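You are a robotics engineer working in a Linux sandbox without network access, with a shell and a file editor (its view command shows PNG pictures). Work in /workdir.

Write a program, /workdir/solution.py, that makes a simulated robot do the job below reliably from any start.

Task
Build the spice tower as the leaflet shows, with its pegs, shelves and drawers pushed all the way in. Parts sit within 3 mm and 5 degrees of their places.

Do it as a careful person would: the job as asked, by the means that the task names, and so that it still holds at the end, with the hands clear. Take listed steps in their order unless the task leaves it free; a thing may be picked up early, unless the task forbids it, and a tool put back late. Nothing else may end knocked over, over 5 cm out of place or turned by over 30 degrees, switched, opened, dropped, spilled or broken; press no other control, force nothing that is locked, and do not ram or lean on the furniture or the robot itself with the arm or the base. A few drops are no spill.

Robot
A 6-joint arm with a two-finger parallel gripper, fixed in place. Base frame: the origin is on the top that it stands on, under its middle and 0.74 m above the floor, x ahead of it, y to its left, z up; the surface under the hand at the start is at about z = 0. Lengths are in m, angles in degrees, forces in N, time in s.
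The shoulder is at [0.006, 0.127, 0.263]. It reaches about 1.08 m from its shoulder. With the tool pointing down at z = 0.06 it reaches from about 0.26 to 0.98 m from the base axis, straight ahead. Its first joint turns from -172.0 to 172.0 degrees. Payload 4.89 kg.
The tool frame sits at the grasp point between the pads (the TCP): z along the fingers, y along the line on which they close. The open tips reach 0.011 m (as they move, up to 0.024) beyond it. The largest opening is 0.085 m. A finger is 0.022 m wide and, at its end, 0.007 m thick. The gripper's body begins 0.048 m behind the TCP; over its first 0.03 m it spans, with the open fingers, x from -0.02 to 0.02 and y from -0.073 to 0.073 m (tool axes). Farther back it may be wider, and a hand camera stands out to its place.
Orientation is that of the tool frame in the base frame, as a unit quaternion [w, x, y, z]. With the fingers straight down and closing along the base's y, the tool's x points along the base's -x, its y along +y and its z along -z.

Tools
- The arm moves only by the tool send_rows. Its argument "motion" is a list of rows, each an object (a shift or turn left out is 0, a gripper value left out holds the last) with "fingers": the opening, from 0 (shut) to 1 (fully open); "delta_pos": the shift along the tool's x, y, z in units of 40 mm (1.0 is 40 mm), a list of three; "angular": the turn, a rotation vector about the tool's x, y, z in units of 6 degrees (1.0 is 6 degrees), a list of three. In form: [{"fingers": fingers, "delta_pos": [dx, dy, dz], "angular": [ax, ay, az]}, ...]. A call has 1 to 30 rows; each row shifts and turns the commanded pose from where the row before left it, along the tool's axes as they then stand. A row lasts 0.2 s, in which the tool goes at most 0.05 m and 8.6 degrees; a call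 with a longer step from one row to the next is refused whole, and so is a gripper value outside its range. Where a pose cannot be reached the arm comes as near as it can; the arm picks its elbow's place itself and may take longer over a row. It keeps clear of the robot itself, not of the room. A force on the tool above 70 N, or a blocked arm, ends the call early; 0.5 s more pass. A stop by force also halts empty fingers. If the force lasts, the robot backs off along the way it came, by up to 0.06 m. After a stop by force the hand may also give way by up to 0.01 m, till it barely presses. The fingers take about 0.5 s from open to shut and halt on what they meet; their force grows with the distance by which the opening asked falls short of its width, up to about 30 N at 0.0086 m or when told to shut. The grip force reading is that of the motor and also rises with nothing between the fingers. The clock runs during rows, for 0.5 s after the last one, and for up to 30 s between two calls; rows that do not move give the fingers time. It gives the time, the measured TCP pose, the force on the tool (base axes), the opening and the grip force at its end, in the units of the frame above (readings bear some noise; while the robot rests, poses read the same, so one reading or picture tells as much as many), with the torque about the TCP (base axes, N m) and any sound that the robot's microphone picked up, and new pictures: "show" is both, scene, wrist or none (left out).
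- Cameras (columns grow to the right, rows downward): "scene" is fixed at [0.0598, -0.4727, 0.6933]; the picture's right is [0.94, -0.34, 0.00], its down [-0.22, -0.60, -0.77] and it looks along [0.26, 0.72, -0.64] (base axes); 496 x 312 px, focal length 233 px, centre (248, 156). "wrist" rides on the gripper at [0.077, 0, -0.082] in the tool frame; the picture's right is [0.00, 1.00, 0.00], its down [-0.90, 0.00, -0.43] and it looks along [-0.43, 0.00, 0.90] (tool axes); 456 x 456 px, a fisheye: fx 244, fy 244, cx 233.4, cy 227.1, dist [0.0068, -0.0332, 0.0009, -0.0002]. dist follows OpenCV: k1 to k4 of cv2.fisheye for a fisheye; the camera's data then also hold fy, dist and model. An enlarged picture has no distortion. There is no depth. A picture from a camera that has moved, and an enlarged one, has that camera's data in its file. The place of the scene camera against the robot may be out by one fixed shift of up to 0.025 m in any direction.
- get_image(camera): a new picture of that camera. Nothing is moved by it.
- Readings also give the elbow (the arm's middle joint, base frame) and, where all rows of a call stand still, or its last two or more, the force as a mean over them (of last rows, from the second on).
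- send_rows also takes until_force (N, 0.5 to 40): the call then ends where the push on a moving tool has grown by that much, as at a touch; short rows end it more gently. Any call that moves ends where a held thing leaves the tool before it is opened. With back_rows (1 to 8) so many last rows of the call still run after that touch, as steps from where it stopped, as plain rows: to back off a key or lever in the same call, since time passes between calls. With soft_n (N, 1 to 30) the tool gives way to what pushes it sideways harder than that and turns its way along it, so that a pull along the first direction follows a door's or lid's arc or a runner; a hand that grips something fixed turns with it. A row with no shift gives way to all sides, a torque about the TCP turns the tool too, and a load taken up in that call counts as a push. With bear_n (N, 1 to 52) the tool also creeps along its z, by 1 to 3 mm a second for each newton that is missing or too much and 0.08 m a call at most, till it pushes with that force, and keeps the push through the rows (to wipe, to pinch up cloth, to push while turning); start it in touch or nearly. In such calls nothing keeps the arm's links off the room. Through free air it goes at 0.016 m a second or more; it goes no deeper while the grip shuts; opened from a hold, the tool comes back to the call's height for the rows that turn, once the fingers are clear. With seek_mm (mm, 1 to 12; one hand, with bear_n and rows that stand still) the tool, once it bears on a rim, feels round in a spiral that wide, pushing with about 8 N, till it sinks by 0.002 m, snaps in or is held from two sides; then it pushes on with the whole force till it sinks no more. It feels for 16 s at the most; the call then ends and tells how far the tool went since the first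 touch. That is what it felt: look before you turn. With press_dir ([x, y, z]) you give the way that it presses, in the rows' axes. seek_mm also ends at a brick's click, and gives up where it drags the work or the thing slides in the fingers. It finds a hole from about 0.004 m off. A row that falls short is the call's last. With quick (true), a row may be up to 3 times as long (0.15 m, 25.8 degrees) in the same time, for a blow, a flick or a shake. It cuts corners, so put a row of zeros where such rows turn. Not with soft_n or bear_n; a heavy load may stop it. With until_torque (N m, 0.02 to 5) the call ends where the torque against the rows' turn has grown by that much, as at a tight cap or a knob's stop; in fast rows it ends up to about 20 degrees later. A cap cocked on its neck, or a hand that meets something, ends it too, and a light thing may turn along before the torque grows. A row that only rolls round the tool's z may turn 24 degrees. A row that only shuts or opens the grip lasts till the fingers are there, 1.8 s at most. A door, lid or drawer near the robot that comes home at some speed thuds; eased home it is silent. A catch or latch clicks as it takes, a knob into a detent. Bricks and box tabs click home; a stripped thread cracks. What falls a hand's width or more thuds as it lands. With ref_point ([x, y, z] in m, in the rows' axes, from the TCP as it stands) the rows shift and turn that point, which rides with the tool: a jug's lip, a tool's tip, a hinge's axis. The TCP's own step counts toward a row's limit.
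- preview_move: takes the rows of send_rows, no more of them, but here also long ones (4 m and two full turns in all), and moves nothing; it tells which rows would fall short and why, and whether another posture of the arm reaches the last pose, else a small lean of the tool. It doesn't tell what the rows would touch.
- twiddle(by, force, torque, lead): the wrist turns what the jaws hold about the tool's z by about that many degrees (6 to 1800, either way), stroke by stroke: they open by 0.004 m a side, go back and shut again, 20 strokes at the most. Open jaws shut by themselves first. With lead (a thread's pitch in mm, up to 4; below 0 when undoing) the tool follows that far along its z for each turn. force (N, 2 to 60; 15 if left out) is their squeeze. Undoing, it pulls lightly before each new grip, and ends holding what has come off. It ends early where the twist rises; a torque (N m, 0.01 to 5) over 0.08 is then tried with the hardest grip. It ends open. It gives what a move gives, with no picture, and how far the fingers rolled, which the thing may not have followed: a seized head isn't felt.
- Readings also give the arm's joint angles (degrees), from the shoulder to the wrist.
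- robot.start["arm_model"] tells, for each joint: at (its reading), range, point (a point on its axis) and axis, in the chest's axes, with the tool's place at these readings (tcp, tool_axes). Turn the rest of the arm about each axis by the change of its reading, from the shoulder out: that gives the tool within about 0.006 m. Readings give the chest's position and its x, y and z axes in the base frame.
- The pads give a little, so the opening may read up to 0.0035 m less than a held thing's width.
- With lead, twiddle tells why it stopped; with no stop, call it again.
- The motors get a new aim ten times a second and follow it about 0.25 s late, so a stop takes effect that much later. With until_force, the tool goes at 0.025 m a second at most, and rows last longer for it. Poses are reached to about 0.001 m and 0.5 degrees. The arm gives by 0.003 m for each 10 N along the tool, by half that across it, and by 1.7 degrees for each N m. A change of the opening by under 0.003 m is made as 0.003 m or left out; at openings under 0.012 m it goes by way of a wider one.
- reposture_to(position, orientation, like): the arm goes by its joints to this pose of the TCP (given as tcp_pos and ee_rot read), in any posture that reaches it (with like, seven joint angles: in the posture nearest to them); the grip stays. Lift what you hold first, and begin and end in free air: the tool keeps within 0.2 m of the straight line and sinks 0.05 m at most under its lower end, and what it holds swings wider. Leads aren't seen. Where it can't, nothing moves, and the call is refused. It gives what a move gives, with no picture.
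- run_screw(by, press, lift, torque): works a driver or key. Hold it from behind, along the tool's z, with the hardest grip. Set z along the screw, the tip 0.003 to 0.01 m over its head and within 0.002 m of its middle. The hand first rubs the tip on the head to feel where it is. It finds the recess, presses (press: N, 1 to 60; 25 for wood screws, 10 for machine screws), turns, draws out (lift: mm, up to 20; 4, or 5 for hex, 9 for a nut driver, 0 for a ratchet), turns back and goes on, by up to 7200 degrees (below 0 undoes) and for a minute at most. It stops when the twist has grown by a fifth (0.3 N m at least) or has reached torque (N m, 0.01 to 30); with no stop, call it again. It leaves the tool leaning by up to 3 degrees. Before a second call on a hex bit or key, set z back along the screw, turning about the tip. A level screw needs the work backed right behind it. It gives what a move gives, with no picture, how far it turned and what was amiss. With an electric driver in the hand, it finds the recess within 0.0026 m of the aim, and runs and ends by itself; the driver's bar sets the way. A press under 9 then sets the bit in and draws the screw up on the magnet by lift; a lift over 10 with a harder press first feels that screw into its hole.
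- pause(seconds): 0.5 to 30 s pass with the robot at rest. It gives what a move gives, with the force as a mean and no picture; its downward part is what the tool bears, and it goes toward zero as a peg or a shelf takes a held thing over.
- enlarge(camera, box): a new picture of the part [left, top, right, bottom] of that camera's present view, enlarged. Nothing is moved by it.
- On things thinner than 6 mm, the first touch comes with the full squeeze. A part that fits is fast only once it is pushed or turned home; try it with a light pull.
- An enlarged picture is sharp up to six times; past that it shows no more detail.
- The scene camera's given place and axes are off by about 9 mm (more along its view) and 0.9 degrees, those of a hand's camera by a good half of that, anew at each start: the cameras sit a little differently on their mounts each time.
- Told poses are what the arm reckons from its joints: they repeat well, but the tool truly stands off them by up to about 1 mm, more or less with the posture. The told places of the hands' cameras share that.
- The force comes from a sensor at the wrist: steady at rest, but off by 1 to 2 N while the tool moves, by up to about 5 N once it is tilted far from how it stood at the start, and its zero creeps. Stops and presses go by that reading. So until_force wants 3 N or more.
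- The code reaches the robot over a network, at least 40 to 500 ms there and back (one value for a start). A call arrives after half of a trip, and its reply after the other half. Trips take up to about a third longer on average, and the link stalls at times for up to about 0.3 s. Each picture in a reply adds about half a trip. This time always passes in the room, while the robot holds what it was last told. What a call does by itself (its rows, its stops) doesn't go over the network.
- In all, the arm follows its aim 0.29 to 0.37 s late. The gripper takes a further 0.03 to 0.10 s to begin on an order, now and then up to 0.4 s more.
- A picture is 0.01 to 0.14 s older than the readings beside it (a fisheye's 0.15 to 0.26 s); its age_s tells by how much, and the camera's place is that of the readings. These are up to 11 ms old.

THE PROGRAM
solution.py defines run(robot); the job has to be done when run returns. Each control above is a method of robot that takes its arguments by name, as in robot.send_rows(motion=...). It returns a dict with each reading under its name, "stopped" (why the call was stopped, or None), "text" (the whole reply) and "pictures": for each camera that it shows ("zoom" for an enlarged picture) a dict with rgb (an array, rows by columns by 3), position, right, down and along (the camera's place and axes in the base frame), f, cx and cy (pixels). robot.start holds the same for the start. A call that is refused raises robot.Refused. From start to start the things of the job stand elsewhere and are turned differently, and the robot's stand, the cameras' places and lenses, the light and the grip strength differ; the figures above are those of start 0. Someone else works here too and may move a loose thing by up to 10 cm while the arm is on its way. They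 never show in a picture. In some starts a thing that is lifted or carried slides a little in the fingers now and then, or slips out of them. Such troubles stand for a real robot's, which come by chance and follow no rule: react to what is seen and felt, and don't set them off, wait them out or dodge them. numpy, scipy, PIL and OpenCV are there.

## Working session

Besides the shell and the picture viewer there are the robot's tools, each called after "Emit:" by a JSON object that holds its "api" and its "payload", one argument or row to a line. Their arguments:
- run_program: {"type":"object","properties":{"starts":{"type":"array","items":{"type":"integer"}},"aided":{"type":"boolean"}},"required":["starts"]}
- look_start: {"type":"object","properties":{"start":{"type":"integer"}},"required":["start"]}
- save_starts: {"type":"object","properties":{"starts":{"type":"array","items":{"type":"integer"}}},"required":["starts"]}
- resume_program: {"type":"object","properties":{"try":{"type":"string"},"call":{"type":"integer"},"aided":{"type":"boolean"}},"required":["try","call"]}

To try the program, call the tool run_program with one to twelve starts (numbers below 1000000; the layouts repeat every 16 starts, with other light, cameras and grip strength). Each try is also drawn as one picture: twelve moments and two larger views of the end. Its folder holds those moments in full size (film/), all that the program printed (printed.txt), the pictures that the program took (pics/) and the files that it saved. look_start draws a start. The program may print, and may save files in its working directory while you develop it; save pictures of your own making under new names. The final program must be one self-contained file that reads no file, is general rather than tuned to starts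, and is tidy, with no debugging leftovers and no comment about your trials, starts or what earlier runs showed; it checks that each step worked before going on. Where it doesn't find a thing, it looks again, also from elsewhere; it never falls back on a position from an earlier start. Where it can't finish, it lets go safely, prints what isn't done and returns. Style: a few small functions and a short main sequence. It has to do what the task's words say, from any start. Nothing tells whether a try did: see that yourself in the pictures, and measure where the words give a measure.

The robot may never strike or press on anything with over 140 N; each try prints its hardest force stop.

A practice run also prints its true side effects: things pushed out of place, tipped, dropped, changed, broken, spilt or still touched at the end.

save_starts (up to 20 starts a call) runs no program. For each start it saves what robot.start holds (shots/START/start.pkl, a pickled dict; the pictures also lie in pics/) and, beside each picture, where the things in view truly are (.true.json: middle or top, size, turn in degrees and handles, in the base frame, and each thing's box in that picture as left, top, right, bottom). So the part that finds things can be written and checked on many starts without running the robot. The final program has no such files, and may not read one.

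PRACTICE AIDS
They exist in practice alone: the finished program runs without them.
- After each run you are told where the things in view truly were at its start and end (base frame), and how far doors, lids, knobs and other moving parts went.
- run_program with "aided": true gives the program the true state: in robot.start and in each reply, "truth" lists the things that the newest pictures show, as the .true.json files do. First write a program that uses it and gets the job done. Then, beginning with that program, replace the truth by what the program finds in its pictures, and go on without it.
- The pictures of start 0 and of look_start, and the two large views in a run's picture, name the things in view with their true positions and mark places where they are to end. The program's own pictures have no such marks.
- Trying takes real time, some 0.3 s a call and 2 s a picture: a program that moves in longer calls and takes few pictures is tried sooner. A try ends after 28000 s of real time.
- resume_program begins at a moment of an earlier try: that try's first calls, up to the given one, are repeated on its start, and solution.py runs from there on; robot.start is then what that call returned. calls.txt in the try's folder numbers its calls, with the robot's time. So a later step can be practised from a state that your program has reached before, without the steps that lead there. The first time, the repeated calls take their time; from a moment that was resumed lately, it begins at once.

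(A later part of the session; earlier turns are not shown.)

```bash
cd /workdir && head -42 runs/013_start14/printed.txt | cut -c1-300
```

```text
  SETBACK the arm was stopped on its way: stopped in row 10: the held thing left the tool; the commanded pose is now the measured one 39.4
  moved base [-13.4  -6.8   0.    0.    0.   38. ]
      [('base', [421, -427, 13], 101.0, 0)]
base [ 421.3 -487.4    0. ] -87.2503304388612
side 63.9
 grip [0]
   in 14 [-1.1, -0.4, -1.3]  ;   in 9 [0.1, 0.4, -2.0]  ;   in 5 [-1.1, 0.4, -1.5]  ;   in 0 [-0.3, -0.8, 0.0]  ;      [('base', [421, -488, 13], -87.0, 0), ('side', [420, -455, 118], 93.0, 0), ('side', [160, -440, 51], 90.0, 90)]
      [('base', [421, -488, 13], -87.0, 0), ('side', [419, -455, 118], 93.0, 0), ('side', [160, -440, 51], 90.0, 90)]
      want [ 419.7 -454.5  117.5]
side 89.2
 grip [6]
   in 14 [0.5, 1.1, 0.6]  ;   in 9 [0.4, 0.7, -0.8]  ;   in 5 [-1.0, 0.2, -0.2]  ;   in 0 [-0.1, 0.4, 1.0]  ;      [('base', [421, -488, 13], -87.0, 0), ('side', [419, -455, 118], 93.0, 0), ('side', [423, -521, 118], -87.0, 0)]
      [('base', [421, -488, 13], -87.0, 0), ('side', [419, -455, 118], 93.0, 0), ('side', [422, -521, 118], -87.0, 0)]
      want [ 422.9 -520.4  117.5]
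top 120.7
 grip [0]
   in 33 [-0.6, 0.3, -0.8]  ;   in 22 [-1.3, 0.3, 0.2]  ;   in 11 [-0.1, -0.2, -0.2]  ;   in 0 [-0.9, 0.3, -0.2]  ;      [('base', [421, -488, 13], -87.0, 0), ('top', [422, -487, 209], -87.0, 0)]
      [('base', [421, -488, 13], -87.0, 0), ('top', [422, -488, 209], -87.0, 0)]
      want [ 421.3 -487.4  209. ]
peg 155.5
  SETBACK there is no way to take the peg 155.5
      [('peg', [296, -570, 9], 80.0, 0), ('peg', [237, -565, 17], 0.0, 0)]
  SETBACK there is no way to take the peg 158.5
      [('peg', [296, -570, 9], 80.0, 0), ('peg', [237, -565, 17], 0.0, 0)]
  SETBACK there is no way to take the peg 161.4
      [('peg', [296, -570, 9], 80.0, 0), ('peg', [237, -565, 17], 0.0, 0)]
  SETBACK there is no way to take the peg 164.0
      [('peg', [296, -570, 9], 80.0, 0), ('peg', [237, -565, 17], 0.0, 0)]
      [('base', [421, -488, 13], -87.0, 0), ('peg', [296, -570, 9], 80.0, 0), ('peg', [237, -565, 17], 0.0, 0)]
      want [ 419.6 -452.5  208.8]
peg 166.6
 grip [0]
   in 20 [-0.2, -1.7, 3.2]  ;   in 13 [0.2, -0.6, 3.2]  ;   in 7 [-1.1, -1.3, 3.5]  ;   in 0 [-1.5, -2.3, 3.0]  ;      [('base', [421, -488, 13], -87.0, 0), ('peg', [296, -570, 9], 80.0, 0), ('peg', [423, -521, 209], -88.0, 0)]
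      [('base', [421, -488, 13], -87.0, 0), ('peg', [296, -570, 9], 80.0, 0), ('peg', [423, -529, 209], -86.0, 0)]
      want [ 423.  -522.4  208.8]
shelf 203.2
 grip [2]
   in 81 [-4.1, 0.8, -0.3]  ;   in 60 [-3.6, 1.8, -0.4]  ;   in 38 [-3.1, 1.0, 0.0]  ;   in 17 [-1.6, -0.3, 0.4]  ;      [('base', [455, -490, 25], -96.0, 14), ('shelf', [397, -487, 94], -86.0, 20), ('shelf', [742, -389, 24], -6.0, 0)]
      [('base', [450, -489, 13], -96.0, 0), ('shelf', [366, -478, 21], -70.0, 18), ('shelf', [742, -389, 24], -6.0, 0), ('green drawer', [673, -518, 32], -6.0, 0), ('yellow drawer', [785, -536, 32], -97.0, 0), ('blue drawer', [586, -509, 32], -6.0, 0)]
   push 15 [-0.2, -0.2, 0.2]  ;   push 5 [-0.7, -0.2, 0.8]  ;   push 1 [-1.0, 0.6, 0.6]  ;   push -2 [-0.8, 0.5, -0.1]  ;      [('base', [450, -489, 13], -96.0, 0), ('top', [451, -489, 209], -96.0, 0)]
      [('base', [450, -489, 13], -96.0, 0), ('shelf', [366, -478, 21], -70.0, 18), ('shelf', [742, -389, 24], -6.0, 0)]
      want [ 416.3 -487.7   79.5]
```

```bash
cd /workdir; ls src dev; wc -l src/*.py
```

```text
dev:
E5.npy
arm0.py
base0.py
build.sh
e1.py
geo.py
leaf.py
lib.py
m.py
meas2.py
measure.py
mont.py
t1.py
t2.py
t3.py
t4.py
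t5.py
t6.py
t7.py
truth.py
x_collect.py
x_layouts.py
x_phys.py

src:
a_geometry.py
b_hand.py
c_parts.py
d_arm.py
g_plan.py
h_job.py
  125 src/a_geometry.py
   64 src/b_hand.py
   95 src/c_parts.py
  103 src/d_arm.py
   86 src/g_plan.py
   70 src/h_job.py
  543 total
```

```bash
cd /workdir; cat src/a_geometry.py src/b_hand.py src/c_parts.py
```

```text
"""Builds the spice tower: base, sides, top, pegs, shelves and drawers, in the leaflet's order.

Lengths are in mm and angles in degrees; a pose is a 4 x 4 matrix. Every thing is a union of
convex pieces. That one model serves to find it in the pictures, to measure it on the table and
in the hand, and to keep the arm clear of it.
"""
import itertools
from dataclasses import dataclass, field
from functools import lru_cache

import cv2
import numpy as np
from numpy.linalg import inv, norm
from scipy.spatial import ConvexHull
from scipy.spatial.transform import Rotation


class Setback(Exception):
    """A step did not work out and has to be looked at again."""


# ---------------------------------------------------------------- geometry

def shift(x=0.0, y=0.0, z=0.0):
    pose = np.eye(4)
    pose[:3, 3] = x, y, z
    return pose


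def step(change):
    """The pose that a shift and a rotation vector, six numbers, stand for."""
    pose = shift(*change[:3])
    pose[:3, :3] = cv2.Rodrigues(np.radians(np.array(change[3:], float)))[0]
    return pose


def turn(x=0.0, y=0.0, z=0.0):
    return step([0, 0, 0, x, y, z])


def between(start, end):
    """The six numbers that lead from one pose to another, in the axes of the first."""
    change = inv(start) @ end
    return np.r_[change[:3, 3], Rotation.from_matrix(change[:3, :3]).as_rotvec(degrees=True)]


def apply(pose, points):
    return np.asarray(points, float) @ pose[:3, :3].T + pose[:3, 3]


def unit(vectors):
    return vectors / (norm(vectors, axis=-1, keepdims=True) + 1e-12)


def heading(pose):
    return np.degrees(np.arctan2(pose[1, 0] - pose[0, 1], pose[0, 0] + pose[1, 1]))


def box(*spans):
    """Corners of a box. A span is a half width or a tuple of coordinates."""
    spans = [span if isinstance(span, tuple) else (-span, span) for span in spans]
    return np.array(list(itertools.product(*spans)), float)


def drum(*rings, sides=12):
    """Corners of a body of revolution about z, given as (radius, height) rings."""
    angles = np.arange(sides) * 2 * np.pi / sides
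    return np.vstack([np.c_[r * np.cos(angles), r * np.sin(angles), np.full(sides, z)] for r, z in rings])


def hull(*corners):
    return np.vstack(corners)


def pair(*pieces):
    """The pieces together with their copies mirrored in x."""
    return [piece * [side, 1, 1] for piece in pieces for side in (1, -1)]


class Shape:
    """A union of convex pieces, with points and their directions along its true edges."""

    def __init__(self, pieces, spacing):
        hulls = [ConvexHull(piece) for piece in pieces]
        self.pieces = pieces
        self.planes = [np.unique(h.equations.round(6), axis=0) for h in hulls]
        self.corners = np.vstack(pieces)
        self.low, self.high = self.corners.min(0), self.corners.max(0)
        self.middle, self.radius = (self.low + self.high) / 2, norm(self.high - self.low) / 2
        points, ways = [], []
        for piece, h in zip(pieces, hulls):
            for face, corner in itertools.product(range(len(h.simplices)), range(3)):
                other = h.neighbors[face, corner]
                if other > face and h.equations[face, :3] @ h.equations[other, :3] < 0.9999:
                    a, b = piece[np.delete(h.simplices[face], corner)]
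                    count = max(1, round(norm(b - a) / spacing))
                    points += [a + (b - a) * (k + 0.5) / count for k in range(count)]
                    ways += [unit(b - a)] * count
        points, ways = np.array(points), np.array(ways)
        across = unit(np.cross(ways, [0.27, 0.53, 0.8]))
        ring = [points + 0.1 * (np.cos(a) * across + np.sin(a) * np.cross(ways, across))
                for a in np.arange(24) * np.pi / 12 + 0.01]
        filled = (self.distance(np.vstack(ring)) < 1e-4).reshape(24, -1).mean(0)
        true_edge = (abs(filled - 0.5) > 0.06) & (filled < 0.95)
        self.points, self.ways = points[true_edge], ways[true_edge]

    def distance(self, points):
        """How far the points are outside, at least; negative inside."""
        nearest = np.inf
        for piece, planes in zip(self.pieces, self.planes):
            by_planes = (points @ planes[:, :3].T + planes[:, 3]).max(1)
            by_box = norm(points - points.clip(piece.min(0), piece.max(0)), axis=1)
            nearest = np.minimum(nearest, np.where(by_box > 0, np.maximum(by_planes, by_box), by_planes))
        return nearest

    def hides(self, points, eye, grow):
        """Which of the points the shape, grown by a margin, hides from the eye."""
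        hidden = np.zeros(len(points), bool)
        for planes in self.planes:
            slope = (eye - points) @ planes[:, :3].T
            cut = (grow - points @ planes[:, :3].T - planes[:, 3]) / np.where(abs(slope) < 1e-9, 1e-9, slope)
            hidden |= np.where(slope < 0, cut, 0).max(1).clip(0) < np.where(slope >= 0, cut, 1).min(1).clip(max=1)
        return hidden


# ---------------------------------------------------------------- the robot's build

DOWN = turn(y=180)
SHOULDER = np.array([60.0, 0.0, 263.0])
UPPER_ARM, FOREARM, WRIST_OFFSET, WRIST_LINK, TOOL_LENGTH = 425, 392, 134, 100, 242
JOINT_RANGES = np.array([[-165, 165], [-45, 105], [10, 155], [-60, 265], [20, 160], [-172, 172]])


def fingertips(width):
    """How far the tips reach beyond the TCP at this opening."""
    return 11 + 0.922 * (np.sqrt(57 ** 2 - (width / 2 - 5) ** 2) - 42.9)


@lru_cache(maxsize=None)
def hand_shape(width):
    tip, pad = fingertips(width), width / 2
    knuckle = (55 + width * 0.085, -63 - width * 0.28)
    finger = [box((pad, pad + 7), 11, (tip - 37.5, tip)),
              hull(box((pad + 7, pad + 13), 7.5, (tip - 6,)), box((pad + 7, pad + 14), 7.5, (tip - 38,))),
              hull(box((pad + 2, pad + 14), 7.5, (tip - 38,)), box((pad + 2, pad + 32), 7.5, (tip - 57, tip - 46))),
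              hull(box((pad + 2, pad + 13), 19.5, (tip - 50, tip - 39)), box((7, 19), 19.5, (-83, -71))),
              hull(box((pad + 19, pad + 32), 13.5, (tip - 57, tip - 46)),
                   box((knuckle[0] - 8, knuckle[0] + 8), 13.5, (knuckle[1] - 8, knuckle[1] + 8)))]
    body = [box(20, 38, (-80, -62)), drum((38, -72), (38, -145)), box((-60, -36), 24, (-175, -105)),
            hull(box((36,), 8, (-140, -120)), box((76,), 8, (-112, -96))),
            apply(shift(77, 0, -82) @ turn(y=-25.5), box(16, 16, (-32, -5)))]
    return Shape([piece[:, [1, 0, 2]] for piece in pair(*finger)] + body, 6)


def joints_for(pose):
    """The joint angles that put the TCP at the pose, or None if they are out of range."""
    along = pose[:3, 2]
    wrist = pose[:3, 3] - TOOL_LENGTH * along - SHOULDER
    if norm(wrist[:2]) < WRIST_OFFSET + 40:
        return None
    pan = np.arctan2(wrist[1], wrist[0]) - np.arcsin(WRIST_OFFSET / norm(wrist[:2]))
    outward, sideways = np.array([np.cos(pan), np.sin(pan), 0]), np.array([-np.sin(pan), np.cos(pan), 0])
    link = unit(np.cross(along, sideways))
    far, high = (wrist - WRIST_LINK * link) @ outward, wrist[2] - WRIST_LINK * link[2]
    cosine = (far ** 2 + high ** 2 - UPPER_ARM ** 2 - FOREARM ** 2) / (2 * UPPER_ARM * FOREARM)
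    elbow = np.arccos(np.clip(cosine, -1, 1))
    lift = np.arctan2(far, high) - np.arctan2(FOREARM * np.sin(elbow), UPPER_ARM + FOREARM * np.cos(elbow))
    joints = np.degrees([pan, lift, elbow, lift + elbow - np.arctan2(-link[2], link @ outward),
                         np.arccos(np.clip(along @ sideways, -1, 1)),
                         np.arctan2(pose[:3, 0] @ np.cross(link, along), -pose[:3, 0] @ link)])
    return joints if ((joints >= JOINT_RANGES[:, 0]) & (joints <= JOINT_RANGES[:, 1])).all() else None


def arm_frames(joints):
    """The frames of upper arm, forearm, wrist and tool at these joint angles."""
    upper = shift(*SHOULDER) @ turn(z=joints[0]) @ turn(y=joints[1])
    fore = upper @ shift(z=UPPER_ARM) @ turn(y=joints[2])
    wrist = fore @ shift(z=FOREARM) @ turn(y=-joints[3])
    tool = wrist @ shift(WRIST_LINK, WRIST_OFFSET) @ turn(x=90 - joints[4]) @ DOWN @ shift(z=TOOL_LENGTH)
    return upper, fore, wrist, tool @ turn(z=joints[5])


ARM_RODS = [(0, (0, 90, 0), (0, 160, 0), 78), (0, (0, 138, 0), (0, 138, 400), 55),
            (1, (0, 27, 0), (0, 147, 0), 62), (1, (0, 7, 0), (0, 7, 390), 45), (2, (0, -13, 0), (0, 127, 0), 46),
            (2, (-10, 134, 0), (110, 134, 0), 46), (3, (0, 0, -262), (0, 0, -160), 44)]
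ARM_BALLS = [(frame, np.linspace(start, end, 2 + int(norm(np.subtract(end, start)) / 30)), radius)
             for frame, start, end, radius in ARM_RODS]


# ---------------------------------------------------------------- the kit

@dataclass
class Grip:
    pose: np.ndarray    # the tool in the part's frame
    width: float
    opening: float
    final: bool         # the part can be fitted with it; the others only serve to lay it anew


@dataclass
class Kind:
    shape: Shape
    grips: list = field(default_factory=list)   # the best first
    entry: tuple = (0, 0, 0)                    # its way from the mouth of its seat to its place
    pushed: float = 0                           # how much of that way may be left to a push
    push_at: tuple = (0, 0, 0)
    rests: list = field(default_factory=lambda: [shift()])   # how it may be let go to lie the right way up


@dataclass(eq=False)
class Thing:
    name: str
    kind: Kind
    pose: np.ndarray = None


def grips(spot, width, bite, leans, flips=(0,), play=10, final=True):
    """Grips that close along the y of spot, which lies bite deep between the pads.

    Unleaned, the tool comes down the z of spot; unflipped, its camera is towards -x.
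    """
    return [Grip(spot @ turn(y=lean) @ turn(z=flip) @ DOWN @ shift(z=bite - fingertips(width)),
                 width, width + play, final) for lean in leans for flip in flips]


def plate(x, y, z, slot):
    """A plate with the two slots for the sides."""
    return [box(x, (-y, -slot), z), box(x, (slot, y), z), box(26.7, slot, z), *pair(box((39.3, x), slot, z))]


ALONG_X = turn(z=90)
BOTH = (0, 180)

BASE = Kind(Shape(plate(62, 58, (0.7, 26), 25.7), 3),
            grips(shift(z=26) @ ALONG_X, 54, 6, [0], BOTH, play=4))

SIDE = Kind(Shape([box((-6, 2), 43, (0, 164)), *[box((2, 6), 43, z) for z in ((0, 49), (58, 107), (116, 164))],
                   hull(box(6, 25, (-14.5, 0)), box(4, 23, (-17,))),
                   box(6, 16, (164, 173.6)), box(6, (5.4, 16), (173.6, 184)), box(6, (-16, -5.4), (173.6, 184)),
                   hull(box(6, 16, (184, 195)), box(4, 12, (200,)))], 3),
            [grip for lean in (-45, -55, -35, -65, -75) for edge in BOTH
             for grip in grips(turn(z=edge) @ shift(0, -24, 144) @ ALONG_X, 12, 17.5, [lean])],
            entry=(0, 0, -17))

TOP = Kind(Shape(plate(58, 52, (0, 9), 16.6) + [drum((6, 9), (6, 22)), drum((6, 21), (11, 24), (11, 34), (7, 38))], 3),
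           [grip for lean in (0, -15) for yaw in (0, 15, -15)
            for grip in grips(shift(z=29) @ turn(z=yaw), 22, 13, [lean], BOTH, play=20)]
           + [grip for yaw in range(0, 360, 45) for grip in grips(shift(z=29) @ turn(z=yaw), 22, 10, [-30], BOTH, 20, False)],
           entry=(0, 0, -36))

PEG = Kind(Shape([box((-19, -4), 6.6, (0, 17.5)), hull(box((-4, 12), 5, (0, 9)), box((19,), 3.5, (1.5, 7.5)))], 1.5),
           grips(shift(-17, 0, 9), 14, 6, [0], BOTH, play=12) + grips(shift(-17, 0, 11), 14, 4, [-15], BOTH, play=12)
           + [grip for side in (1, -1) for grip in grips(shift(0, 0, 8) @ turn(x=80 * side) @ ALONG_X, 38, 3, [0], BOTH, 12, False)],
           entry=(23, 0, 0), rests=[shift(), shift(z=2.3) @ turn(x=20), shift(z=2.3) @ turn(x=-20)])

SHELF = Kind(Shape([box(34, (-46, -38), 4), hull(box(30.7, (-38, 41), 4), box(28.7, (46,), 2))], 3),
             grips(shift(0, -39, 0) @ ALONG_X, 68, 7, [-30, -20], play=12) + grips(shift(0, -37, 2) @ ALONG_X, 68, 1, [-22], play=12)
             + grips(shift(0, -10, 0) @ ALONG_X, 61.4, 2.5, [0], BOTH, play=14, final=False),
             entry=(0, 84, 0), pushed=42, push_at=(0, -46, 0), rests=[shift(z=4)])

KNOB = shift(z=16) @ turn(x=-90)
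DRAWER = Kind(Shape([box(34, (-38, -30), (0, 48)), *pair(box((23.1, 26.3), (-30, 48), (0, 44.5))),
                     box(23.1, (-30, 48), (0, 4)), hull(box(26.3, (48,), (0, 44.5)), box(24.3, (53.5,), (2, 42.5))),
                     apply(KNOB, drum((4, -48.5), (4, -38))), apply(KNOB, drum((8, -54), (8, -48.5)))], 3),
              grips(shift(0, -35, 34) @ ALONG_X, 68, 12, [-35, -25], play=8)
              + grips(shift(0, -34, 34) @ ALONG_X, 68, 12, [0, -15, 15, 30], BOTH, play=8, final=False)
              + grips(shift(0, -34, 38), 8, 8, [0, -20, 20, -35, 35], BOTH, play=14, final=False)
              + grips(shift(0, 30, 32) @ ALONG_X, 53, 12, [0, 20, 35, -20], BOTH, play=12, final=False),
              entry=(0, 83.5, 0), pushed=36, push_at=(0, -38, 18))

SHEET = shift(0, -96, 2) @ turn(x=-30)
LEAFLET = Kind(Shape([apply(SHEET, box(210, (0, 2), (0, 302))), hull(box(195, (-92, 96), (0,)), box(195, (50,), (245,)))], 10),
               grips(SHEET @ shift(0, 1, 290), 2, 15, [0, -20, 20], BOTH, play=34))
PANEL_BOARD = Kind(Shape([box(125, 122.5, (0, 8)), *pair(*[box((44, 60), (y - 15, y + 15), (8, 24)) for y in (40, 92)])], 10))
DRAWER_BOARD = Kind(Shape([box(125, 122.5, (0, 8)), *pair(box((35, 75), (40, 110), (8, 20)))], 10))

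PLAN = [('side', SIDE, shift(-33, 0, 26)), ('side', SIDE, shift(33, 0, 26) @ turn(z=180)),
        ('top', TOP, shift(z=190)),
        ('peg', PEG, shift(-35, 0, 200)), ('peg', PEG, shift(35, 0, 200) @ turn(z=180)),
        ('shelf', SHELF, shift(0, -5, 79.5)), ('shelf', SHELF, shift(0, -5, 137.5)),
        ('green drawer', DRAWER, shift(0, -13, 27.5)), ('yellow drawer', DRAWER, shift(0, -13, 84.5)),
        ('blue drawer', DRAWER, shift(0, -13, 142.5))]
```

```bash
cd /workdir; cat src/d_arm.py src/g_plan.py
```

```text
# ---------------------------------------------------------------- moving

class Arm:
    """Moves the tool clear of the things it knows of, and keeps track of what it holds."""

    def __init__(self, robot):
        self.robot, self.reply = robot, robot.start
        self.aim = self.pose
        self.things = []
        self.load = self.hold = None    # the held thing and its pose in the tool frame

    @property
    def pose(self):
        pose = shift(*np.multiply(self.reply['tcp_pos'], 1000))
        pose[:3, :3] = Rotation.from_quat(np.roll(self.reply['ee_rot'], -1)).as_matrix()
        return pose

    @property
    def width(self):
        return self.reply['grip_width'] * 1000

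    def clearance(self, pose, width=None, ignore=None, laden=False):
        """The least gap between the robot at this tool pose and the things, safety margins taken off."""
        joints = joints_for(pose)
        if joints is None:
            return -np.inf
        hand = hand_shape(round(self.width if width is None else width))
        frames = arm_frames(joints)
        points = [apply(pose, hand.points)] + [apply(frames[k], centres) for k, centres, _ in ARM_BALLS]
        margins = [0.5 + 0.06 * (hand.high[2] - hand.points[:, 2])] + [np.full(len(c), r + 15) for _, c, r in ARM_BALLS]
        if laden and self.load:
            points.append(apply(pose @ self.hold, self.load.kind.shape.points[::3]))
            margins.append(np.zeros(len(points[-1])))
        points, margins = np.vstack(points), np.concatenate(margins)
        gap = min(50, (points[:, 2] - margins).min())
        for thing in self.things:
            if thing.pose is not None and thing not in (ignore, self.load):
                shape, local = thing.kind.shape, (points - thing.pose[:3, 3]) @ thing.pose[:3, :3]
                near = norm(local - local.clip(shape.low, shape.high), axis=1) - margins < max(gap, 0.1)
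                if near.any():
                    gap = min(gap, (shape.distance(local[near]) - margins[near]).min())
        return gap

    def follow(self, poses, **options):
        """Sends the poses as rows. False if the motion was stopped on the way."""
        for rows in np.array_split(poses, -(-len(poses) // 30)):
            changes = [between(a, b) for a, b in zip([self.aim, *rows], rows)]
            self.reply = self.robot.send_rows(
                motion=[{'delta_pos': list(c[:3] / 40), 'angular': list(c[3:] / 6)} for c in changes], **options)
            self.aim = self.pose if self.reply['stopped'] else rows[-1]
            if self.reply['stopped']:
                return False
        return True

    def slide(self, goal, speed=100, **options):
        """Goes straight to the goal, at the speed in mm/s."""
        change = between(self.aim, goal)
        count = int(max(norm(change[:3]) * 5 / speed, norm(change[3:]) / 5)) + 1
        return self.follow([self.aim @ step(change * (k + 1) / count) for k in range(count)], **options)

    def travel(self, goal):
        """Goes to the goal on the lowest way that is well clear of everything."""
        enough = min(self.clearance(self.aim, laden=True), self.clearance(goal, laden=True), 33) - 3
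        best, best_gap = None, min(enough, 0)
        for height in (0, 100, 170, 240, 310, 380, 450, 520):
            way = joint_way([self.aim, raised(self.aim, height), raised(goal, height), goal])
            gap = min((self.clearance(pose, laden=True) for pose in way), default=-np.inf)
            if gap > best_gap:
                best, best_gap = way, gap
            if gap >= enough:
                break
        if best is None:
            raise Setback('there is no clear way for the arm')
        if not self.follow(best):
            raise Setback(f"the arm was stopped on its way: {self.reply['stopped']}")

    def fingers(self, opening):
        self.reply = self.robot.send_rows(motion=[{'fingers': min(opening / 85, 1)}])


def raised(pose, height):
    """The pose lifted to the height, and drawn in towards the shoulder as far as it needs to be."""
    lifted = shift(z=max(0, height - pose[2, 3])) @ pose
    inward = unit((SHOULDER - pose[:3, 3]) * [1, 1, 0])
    options = (shift(*inward * distance) @ lifted for distance in range(0, 300, 25))
    return next((option for option in options if joints_for(option) is not None), pose)


def joint_way(poses):
    """Tool poses, a row apart, along straight lines in joint space; it starts and ends gently."""
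    knots = [joints_for(pose) for pose in poses]
    if any(knot is None for knot in knots):
        return []
    joints = np.vstack([np.linspace(a, b, 2 + int(abs(b - a).max() / 6)) for a, b in zip(knots, knots[1:])])
    tools = [arm_frames(q)[3] for q in joints]
    changes = np.array([between(a, b) for a, b in zip(tools, tools[1:])])
    effort = np.r_[0, np.cumsum(np.maximum(norm(changes[:, :3], axis=1) / 42, norm(changes[:, 3:], axis=1) / 7.2))]
    paces = np.ones(int(effort[-1]) + 3)
    paces[[0, -1]] = 0.5
    marks = np.cumsum(paces) / paces.sum() * effort[-1]
    return [arm_frames([np.interp(mark, effort, column) for column in joints.T])[3] for mark in marks]


# ---------------------------------------------------------------- choosing grips and places

def room(arm, thing, stations):
    """The least clearance over tool poses and openings; it gives up at the first that has none."""
    gap = np.inf
    for pose, width in stations:
        gap = min(gap, arm.clearance(pose, width, ignore=thing))
        if gap <= 0:
            break
    return gap


def room_to_take(arm, thing, pose, grip):
    """The clearance for taking the thing up, or laying it down, at this pose."""
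    tool = pose @ grip.pose
    return room(arm, thing, [(tool, grip.width), (shift(z=25) @ tool, grip.width)]
                + [(tool @ shift(z=-back), grip.opening) for back in (0, 30, 60)])


def short_of(kind, place, left):
    """The pose of a part that has so far left to go to its place."""
    return place @ shift(*-left * unit(np.array(kind.entry, float)))


def room_to_fit(arm, thing, place, grip):
    """The clearance for putting the thing into its place, and how much is then left to push."""
    kind, length = thing.kind, norm(thing.kind.entry)
    for left in np.linspace(0.4, 1, 4) * kind.pushed if kind.pushed else [0]:
        tool = short_of(kind, place, left) @ grip.pose
        gap = room(arm, thing, [(tool @ shift(z=-back), grip.opening) for back in (0, 30, 60)]
                   + [(short_of(kind, place, far) @ grip.pose, grip.width) for far in (left, length, length + 40)])
        if gap > 0:
            break
    return gap, left


def pushing_poses(kind, place):
    """Tool poses whose fingertips' leading corners touch the front of the part in its place."""
    for lean, flip in ((-38, 0), (-50, 0), (-62, 180)):
        corner = shift(11 if flip == 0 else -11, 0, -fingertips(PUSH_OPENING))
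        yield place @ shift(*kind.push_at) @ ALONG_X @ turn(y=lean) @ turn(z=flip) @ DOWN @ corner


def room_to_push(arm, thing, tool, place):
    return room(arm, thing, [(shift(*-back * place[:3, 1]) @ tool, PUSH_OPENING) for back in (4, 70)])


PUSH_OPENING = 26


def free_space(arm, thing, pose):
    """How far the thing, at this pose, is from all others."""
    points = apply(pose, thing.kind.shape.points)
    return min(other.kind.shape.distance(apply(inv(other.pose), points)).min()
               for other in arm.things if other is not thing and other.pose is not None)


def fitting_grips(arm, thing, place):
    return [grip for grip in thing.kind.grips if grip.final and room_to_fit(arm, thing, place, grip)[0] > 0]


def taking_grips(arm, thing, pose, candidates):
    return (grip for grip in candidates if room_to_take(arm, thing, pose, grip) > 0)


def spare_places(arm, thing):
    """Poses on the boards' open halves where the thing could be laid down."""
    boards = [board for board in arm.things if board.name.endswith('board') and board.pose is not None]
    for board, x, yaw in itertools.product(boards, (55, 0, -55), range(0, 360, 30)):
        spot = board.pose @ shift(x, -55, 8) @ turn(z=yaw)
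        if free_space(arm, thing, shift(z=12) @ spot @ thing.kind.rests[0]) > 10:
            yield spot


def regrip_plan(arm, thing, fitting):
    """A grip and a pose to lay the thing down in, from which it can be taken for fitting."""
    takers = list(taking_grips(arm, thing, thing.pose, thing.kind.grips))
    for final in fitting if takers else []:
        for spot in spare_places(arm, thing):
            if room_to_take(arm, thing, spot @ thing.kind.rests[0], final) > 0:
                for rest in thing.kind.rests:
                    for grip in taking_grips(arm, thing, spot @ rest, takers):
                        return grip, spot @ rest
    raise Setback(f'there is no way to take the {thing.name}')
```

```bash
cd /workdir; cat src/h_job.py dev/x_phys.py dev/lib.py dev/truth.py dev/build.sh
```

```text
# ---------------------------------------------------------------- handling

def take(arm, eyes, thing, grip):
    """Closes the fingers on the thing and lifts it clear."""
    arm.fingers(grip.opening)
    arm.travel(thing.pose @ grip.pose @ shift(z=-60))
    eyes.confirm(thing)
    tool = thing.pose @ grip.pose
    arm.slide(tool @ shift(z=-35))
    if not arm.slide(tool, until_force=6) and norm(between(arm.pose, tool)[:3]) > 3:
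        raise Setback(f'the fingers met something on their way to the {thing.name}')
    arm.fingers(0)
    if abs(arm.width - grip.width) > 3.5:
        raise Setback(f'the fingers missed the {thing.name}')
    arm.load, arm.hold = thing, inv(grip.pose)
    if not arm.slide(shift(z=25) @ arm.aim, 50):
        raise Setback(f'the {thing.name} could not be lifted')


def let_go(arm, opening):
    if arm.load:
        arm.load.pose = arm.pose @ arm.hold
    arm.load = None
    arm.fingers(opening)
    arm.slide(arm.aim @ shift(z=-60), 70)


def lay_down(arm, eyes, pose, opening):
    """Sets the held thing down at the pose, feeling for the surface."""
    arm.travel(shift(z=25) @ pose @ inv(arm.hold))
    eyes.measure_hold()
    arm.slide(shift(z=8) @ pose @ inv(arm.hold))
    arm.slide(shift(z=-1) @ pose @ inv(arm.hold), 8, until_force=4)
    let_go(arm, opening)


def move(arm, eyes, thing, grip, pose):
    take(arm, eyes, thing, grip)
    lay_down(arm, eyes, pose, grip.opening)


def insert(arm, eyes, tower, place, grip):
    """Lines the held part up with its seat by sight and puts it in."""
    thing, length = arm.load, norm(arm.load.kind.entry)
    left = room_to_fit(arm, thing, tower.pose @ place, grip)[1]

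    def tool(far):
        return short_of(thing.kind, tower.pose @ place, far) @ inv(arm.hold)

    arm.travel(tool(length + 40))
    eyes.measure_tower(tower)
    eyes.measure_hold()
    arm.slide(tool(length + 4), 50)
    eyes.measure_tower(tower)
    eyes.measure_hold()
    probe(arm, eyes, tool, length, left)
    let_go(arm, grip.opening)


def push_home(arm, eyes, tower, thing, place):
    seat = tower.pose @ place
    tool = next((t for t in pushing_poses(thing.kind, seat) if room_to_push(arm, thing, t, seat) > 0), None)
    if tool is None:
        raise Setback(f'the {thing.name} cannot be reached for pushing')
    arm.fingers(PUSH_OPENING)
    arm.travel(shift(*-70 * seat[:3, 1]) @ tool)
    probe_push(arm, eyes, lambda far: shift(*-far * seat[:3, 1]) @ tool)
    arm.slide(shift(*-70 * seat[:3, 1]) @ tool)


import pickle
LENS=shift(77,0,-81)@turn(y=-25.5)
KINDS={'base':BASE,'side':SIDE,'top':TOP,'peg':PEG,'shelf':SHELF,'leaflet':LEAFLET,'panel board':PANEL_BOARD,'drawer board':DRAWER_BOARD}
np.set_printoptions(precision=1,suppress=True,linewidth=170)
def viewpoint(target,distance,yaw,slant):
    return shift(*target)@turn(z=yaw)@turn(y=-slant)@DOWN@shift(z=-distance)@turn(y=-10)@inv(LENS)
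class Eyes:
    def __init__(s,arm): s.arm=arm; s.log=[]
    def snap(s,tag,box=None):
        arm=s.arm; robot=arm.robot
        r=robot.get_image(camera='wrist') if box is None else robot.enlarge(camera='wrist',box=box)
        s.log.append(dict(tag=tag,pic=r['pictures']['wrist' if box is None else 'zoom'],T=arm.pose,truth=r.get('truth'),w=arm.width,load=arm.load and arm.load.name,hold=arm.hold,things=[(t.name,t.pose) for t in arm.things])); s.truth=r['truth']
    def show(s,*names):
        print('     ',[(NAMES[t['name']],(np.array(t['centre'])*1000).round().astype(int).tolist(),t['yaw'],t['tilt']) for t in s.truth if NAMES.get(t['name']) in names])
    def confirm(s,thing):
        s.snap('confirm '+thing.name); s.snap('confirm '+thing.name,[120,70,346,296])
        c=[true_pose(t) for t in s.truth if NAMES.get(t['name'])==thing.name]
        if c:
            p=min(c,key=lambda p:norm(p[:3,3]-thing.pose[:3,3])); d=between(thing.pose,p)
            if norm(d[:3])>1.2 or norm(d[3:])>1.2: print('  moved',thing.name,d); thing.pose=p
    def measure_hold(s): s.snap('hold '+s.arm.load.name,[120,90,346,316])
    def measure_tower(s,tower): s.snap('tower')
def rep(arm,tag): print('  ',tag,arm.reply['contact_force'],(arm.reply['stopped'] or '')[:30],arm.reply.get('sound',''),end=';')
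def probe(arm,eyes,tool,length,left):
    for far in np.linspace(length-3,left,4):
        ok=arm.slide(tool(far),10,until_force=5); rep(arm,f'in {far:.0f}')
        if not ok: break
    eyes.snap('in'); eyes.show('base',arm.load.name)
def probe_push(arm,eyes,tool):
    eyes.snap('prepush'); eyes.show('base','shelf','green drawer','blue drawer','yellow drawer')
    for far in (15,5,1,-1.5):
        ok=arm.slide(tool(far),20,until_force=6); rep(arm,f'push {far:.0f}')
    eyes.snap('pushed'); eyes.show('base','top')
def run(robot):
    arm=Arm(robot); eyes=Eyes(arm)
    arm.things=[Thing(n,KINDS.get(n,DRAWER),np.array(p)) for n,p in LAYOUTS[min(LAYOUTS,key=lambda k:norm(np.array(k)-robot.start['tcp_pos'][:2]))]]
    g={t.name:t for t in arm.things}; base=g['base']; done=[]
    arm.things.sort(key=lambda t:t.name!='panel board')
    a,b=g['panel board'].pose[:3,3],g['drawer board'].pose[:3,3]; yaw=np.degrees(np.arctan2(*(b-a)[1::-1]))
    site=shift(*(a+b)/2)@turn(z=yaw)@shift(0,-20)@turn(z=-90)
    def retry(t,f):
        for k in range(4):
            try: return f()
            except Setback as e:
                print('  SETBACK',e,arm.reply['time'])
                if arm.load and arm.width>3: raise
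                arm.load=None; arm.slide(shift(z=60)@arm.aim); arm.fingers(60); eyes.confirm(t); eyes.show(t.name)
    def part(t,kind,place):
        fitting=fitting_grips(arm,t,base.pose@place)
        grip=next(taking_grips(arm,t,t.pose,fitting),None)
        if grip is None:
            k,p=regrip_plan(arm,t,fitting); print(' regrip',[i for i,x in enumerate(kind.grips) if x is k],p[:3,3],heading(p)); move(arm,eyes,t,k,p); t.pose=p; eyes.confirm(t); grip=next(taking_grips(arm,t,t.pose,fitting))
        print(' grip',[i for i,x in enumerate(kind.grips) if x is grip])
        take(arm,eyes,t,grip); insert(arm,eyes,base,place,grip)
        if kind.pushed: push_home(arm,eyes,base,t,place)
    try:
        arm.slide(shift(z=400-arm.aim[2,3])@arm.aim,200)
        if g['leaflet'].pose[0,3]<430:
            t=g['leaflet']; move(arm,eyes,t,next(taking_grips(arm,t,t.pose,t.kind.grips)),t.pose@shift(130))
        retry(base,lambda:move(arm,eyes,base,next(taking_grips(arm,base,site,taking_grips(arm,base,base.pose,BASE.grips))),site))
        base.pose=shift(*base.pose[:2,3])@turn(z=heading(base.pose)); print('base',base.pose[:3,3],heading(base.pose))
        for name,kind,place in PLAN:
            print(name,arm.reply['time'])
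            t=[t for t in arm.things if t.name==name and t not in done][0]; done.append(t)
            retry(t,lambda:part(t,kind,place))
            t.pose=base.pose@place; eyes.snap('after '+name); eyes.show('base',name); print('      want',apply(t.pose,kind.shape.middle))
    except Exception as e:
        import traceback; traceback.print_exc(limit=-2); print(repr(e))
    pickle.dump(eyes.log,open('log.pkl','wb'))
import glob,pickle,sys,time,json
def _load(g):
    for f in sorted(glob.glob('/workdir/src/[a-z]_*.py')):
        exec(compile(open(f).read(),f,'exec'),g)
_load(globals())
np.set_printoptions(precision=2,suppress=True,linewidth=170)
def tile(ims,cols,path='/workdir/view/a.png'):
    h=max(i.shape[0] for i in ims); w=max(i.shape[1] for i in ims)
    M=np.zeros((h*((len(ims)+cols-1)//cols),w*cols,3),np.uint8)
    for k,i in enumerate(ims): M[k//cols*h:k//cols*h+i.shape[0],k%cols*w:k%cols*w+i.shape[1]]=i
    cv2.imwrite(path,M[...,::-1])
exec(open('/workdir/dev/truth.py').read())
KINDS={'base':BASE,'side':SIDE,'top':TOP,'peg':PEG,'shelf':SHELF,'leaflet':LEAFLET,'panel board':PANEL_BOARD,'drawer board':DRAWER_BOARD}
def survey_dir(l): return f'/workdir/runs/010_start{l}' if l<4 else f'/workdir/runs/011_start{l+16}'
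def layout(l):
    T=[Thing(n,KINDS.get(n,DRAWER),p) for n,p in pickle.load(open(survey_dir(l)+'/things.pkl','rb'))]
    T=[t for t in T if t.name!='leaflet']+[t for t in T if t.name=='leaflet'][:1]
    for t in T:
        if t.name=='peg' and t.pose[2,3]<-1: t.pose=shift(z=9)@t.pose@turn(x=90)@shift(z=-9)
    return T
def why(arm,pose,width,ignore=None):
    q=joints_for(pose)
    if q is None:
        R=JOINT_RANGES.copy(); JOINT_RANGES[:]=[-999,999]; q=joints_for(pose); JOINT_RANGES[:]=R
        return f'ik{None if q is None else [(i+1,round(v)) for i,v in enumerate(q) if not R[i,0]<=v<=R[i,1]]}'
    T=arm.things; out=[]
    for t in [None]+T:
        if t is ignore and t: continue
        arm.things=[t] if t else []; g=arm.clearance(pose,width)
        if g<=0: out.append(f"{t.name if t else 'table'}{g:.0f}")
        if g<=0 and not t: break
    arm.things=T; return ','.join(out)
def why_take(arm,t,pose,k):
    tool=pose@k.pose
    for i,(p,w) in enumerate([(tool,k.width),(shift(z=25)@tool,k.width)]+[(tool@shift(z=-b),k.opening) for b in (0,30,60)]):
        r=why(arm,p,w,t)
        if r: return f'{i}:{r}'
    return 'ok' 
def survey_log(l): return pickle.load(open(survey_dir(l)+'/log.pkl','rb'))
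class Fake:
    def __init__(s,l): s.start=pickle.load(open(f'/workdir/shots/{l}/start.pkl','rb'))
NAMES={'spice tower base':'base','grooved side':'side','tower top':'top','locking peg':'peg','sliding shelf':'shelf','green spice drawer':'green drawer','yellow spice drawer':'yellow drawer','blue spice drawer':'blue drawer','spice tower leaflet':'leaflet','tower drawer board':'drawer board','tower panel board':'panel board'}
def true_pose(t):
    n=NAMES.get(t['name']); c=np.array(t['centre'])*1000; y=t['yaw']
    if n=='side':
        if t['tilt']>45: return shift(*c)@turn(z=y-90)@turn(y=90)@turn(z=-90)@shift(0,0,-91.5)
        return shift(*c)@turn(z=y)@shift(0,0,-91.5)
    if n=='peg': return shift(*c)@turn(z=y+180)@shift(z=-9)
    dz={'base':13,'top':19,'shelf':0,'leaflet':c[2],'drawer board':c[2],'panel board':c[2]}.get(n,24)
    return shift(*c)@turn(z=y)@shift(z=-dz)
#!/bin/bash
cd /workdir; cat src/[a-z]_*.py "$@" > solution.py; python3 -c "import solution" && wc -l solution.py
```

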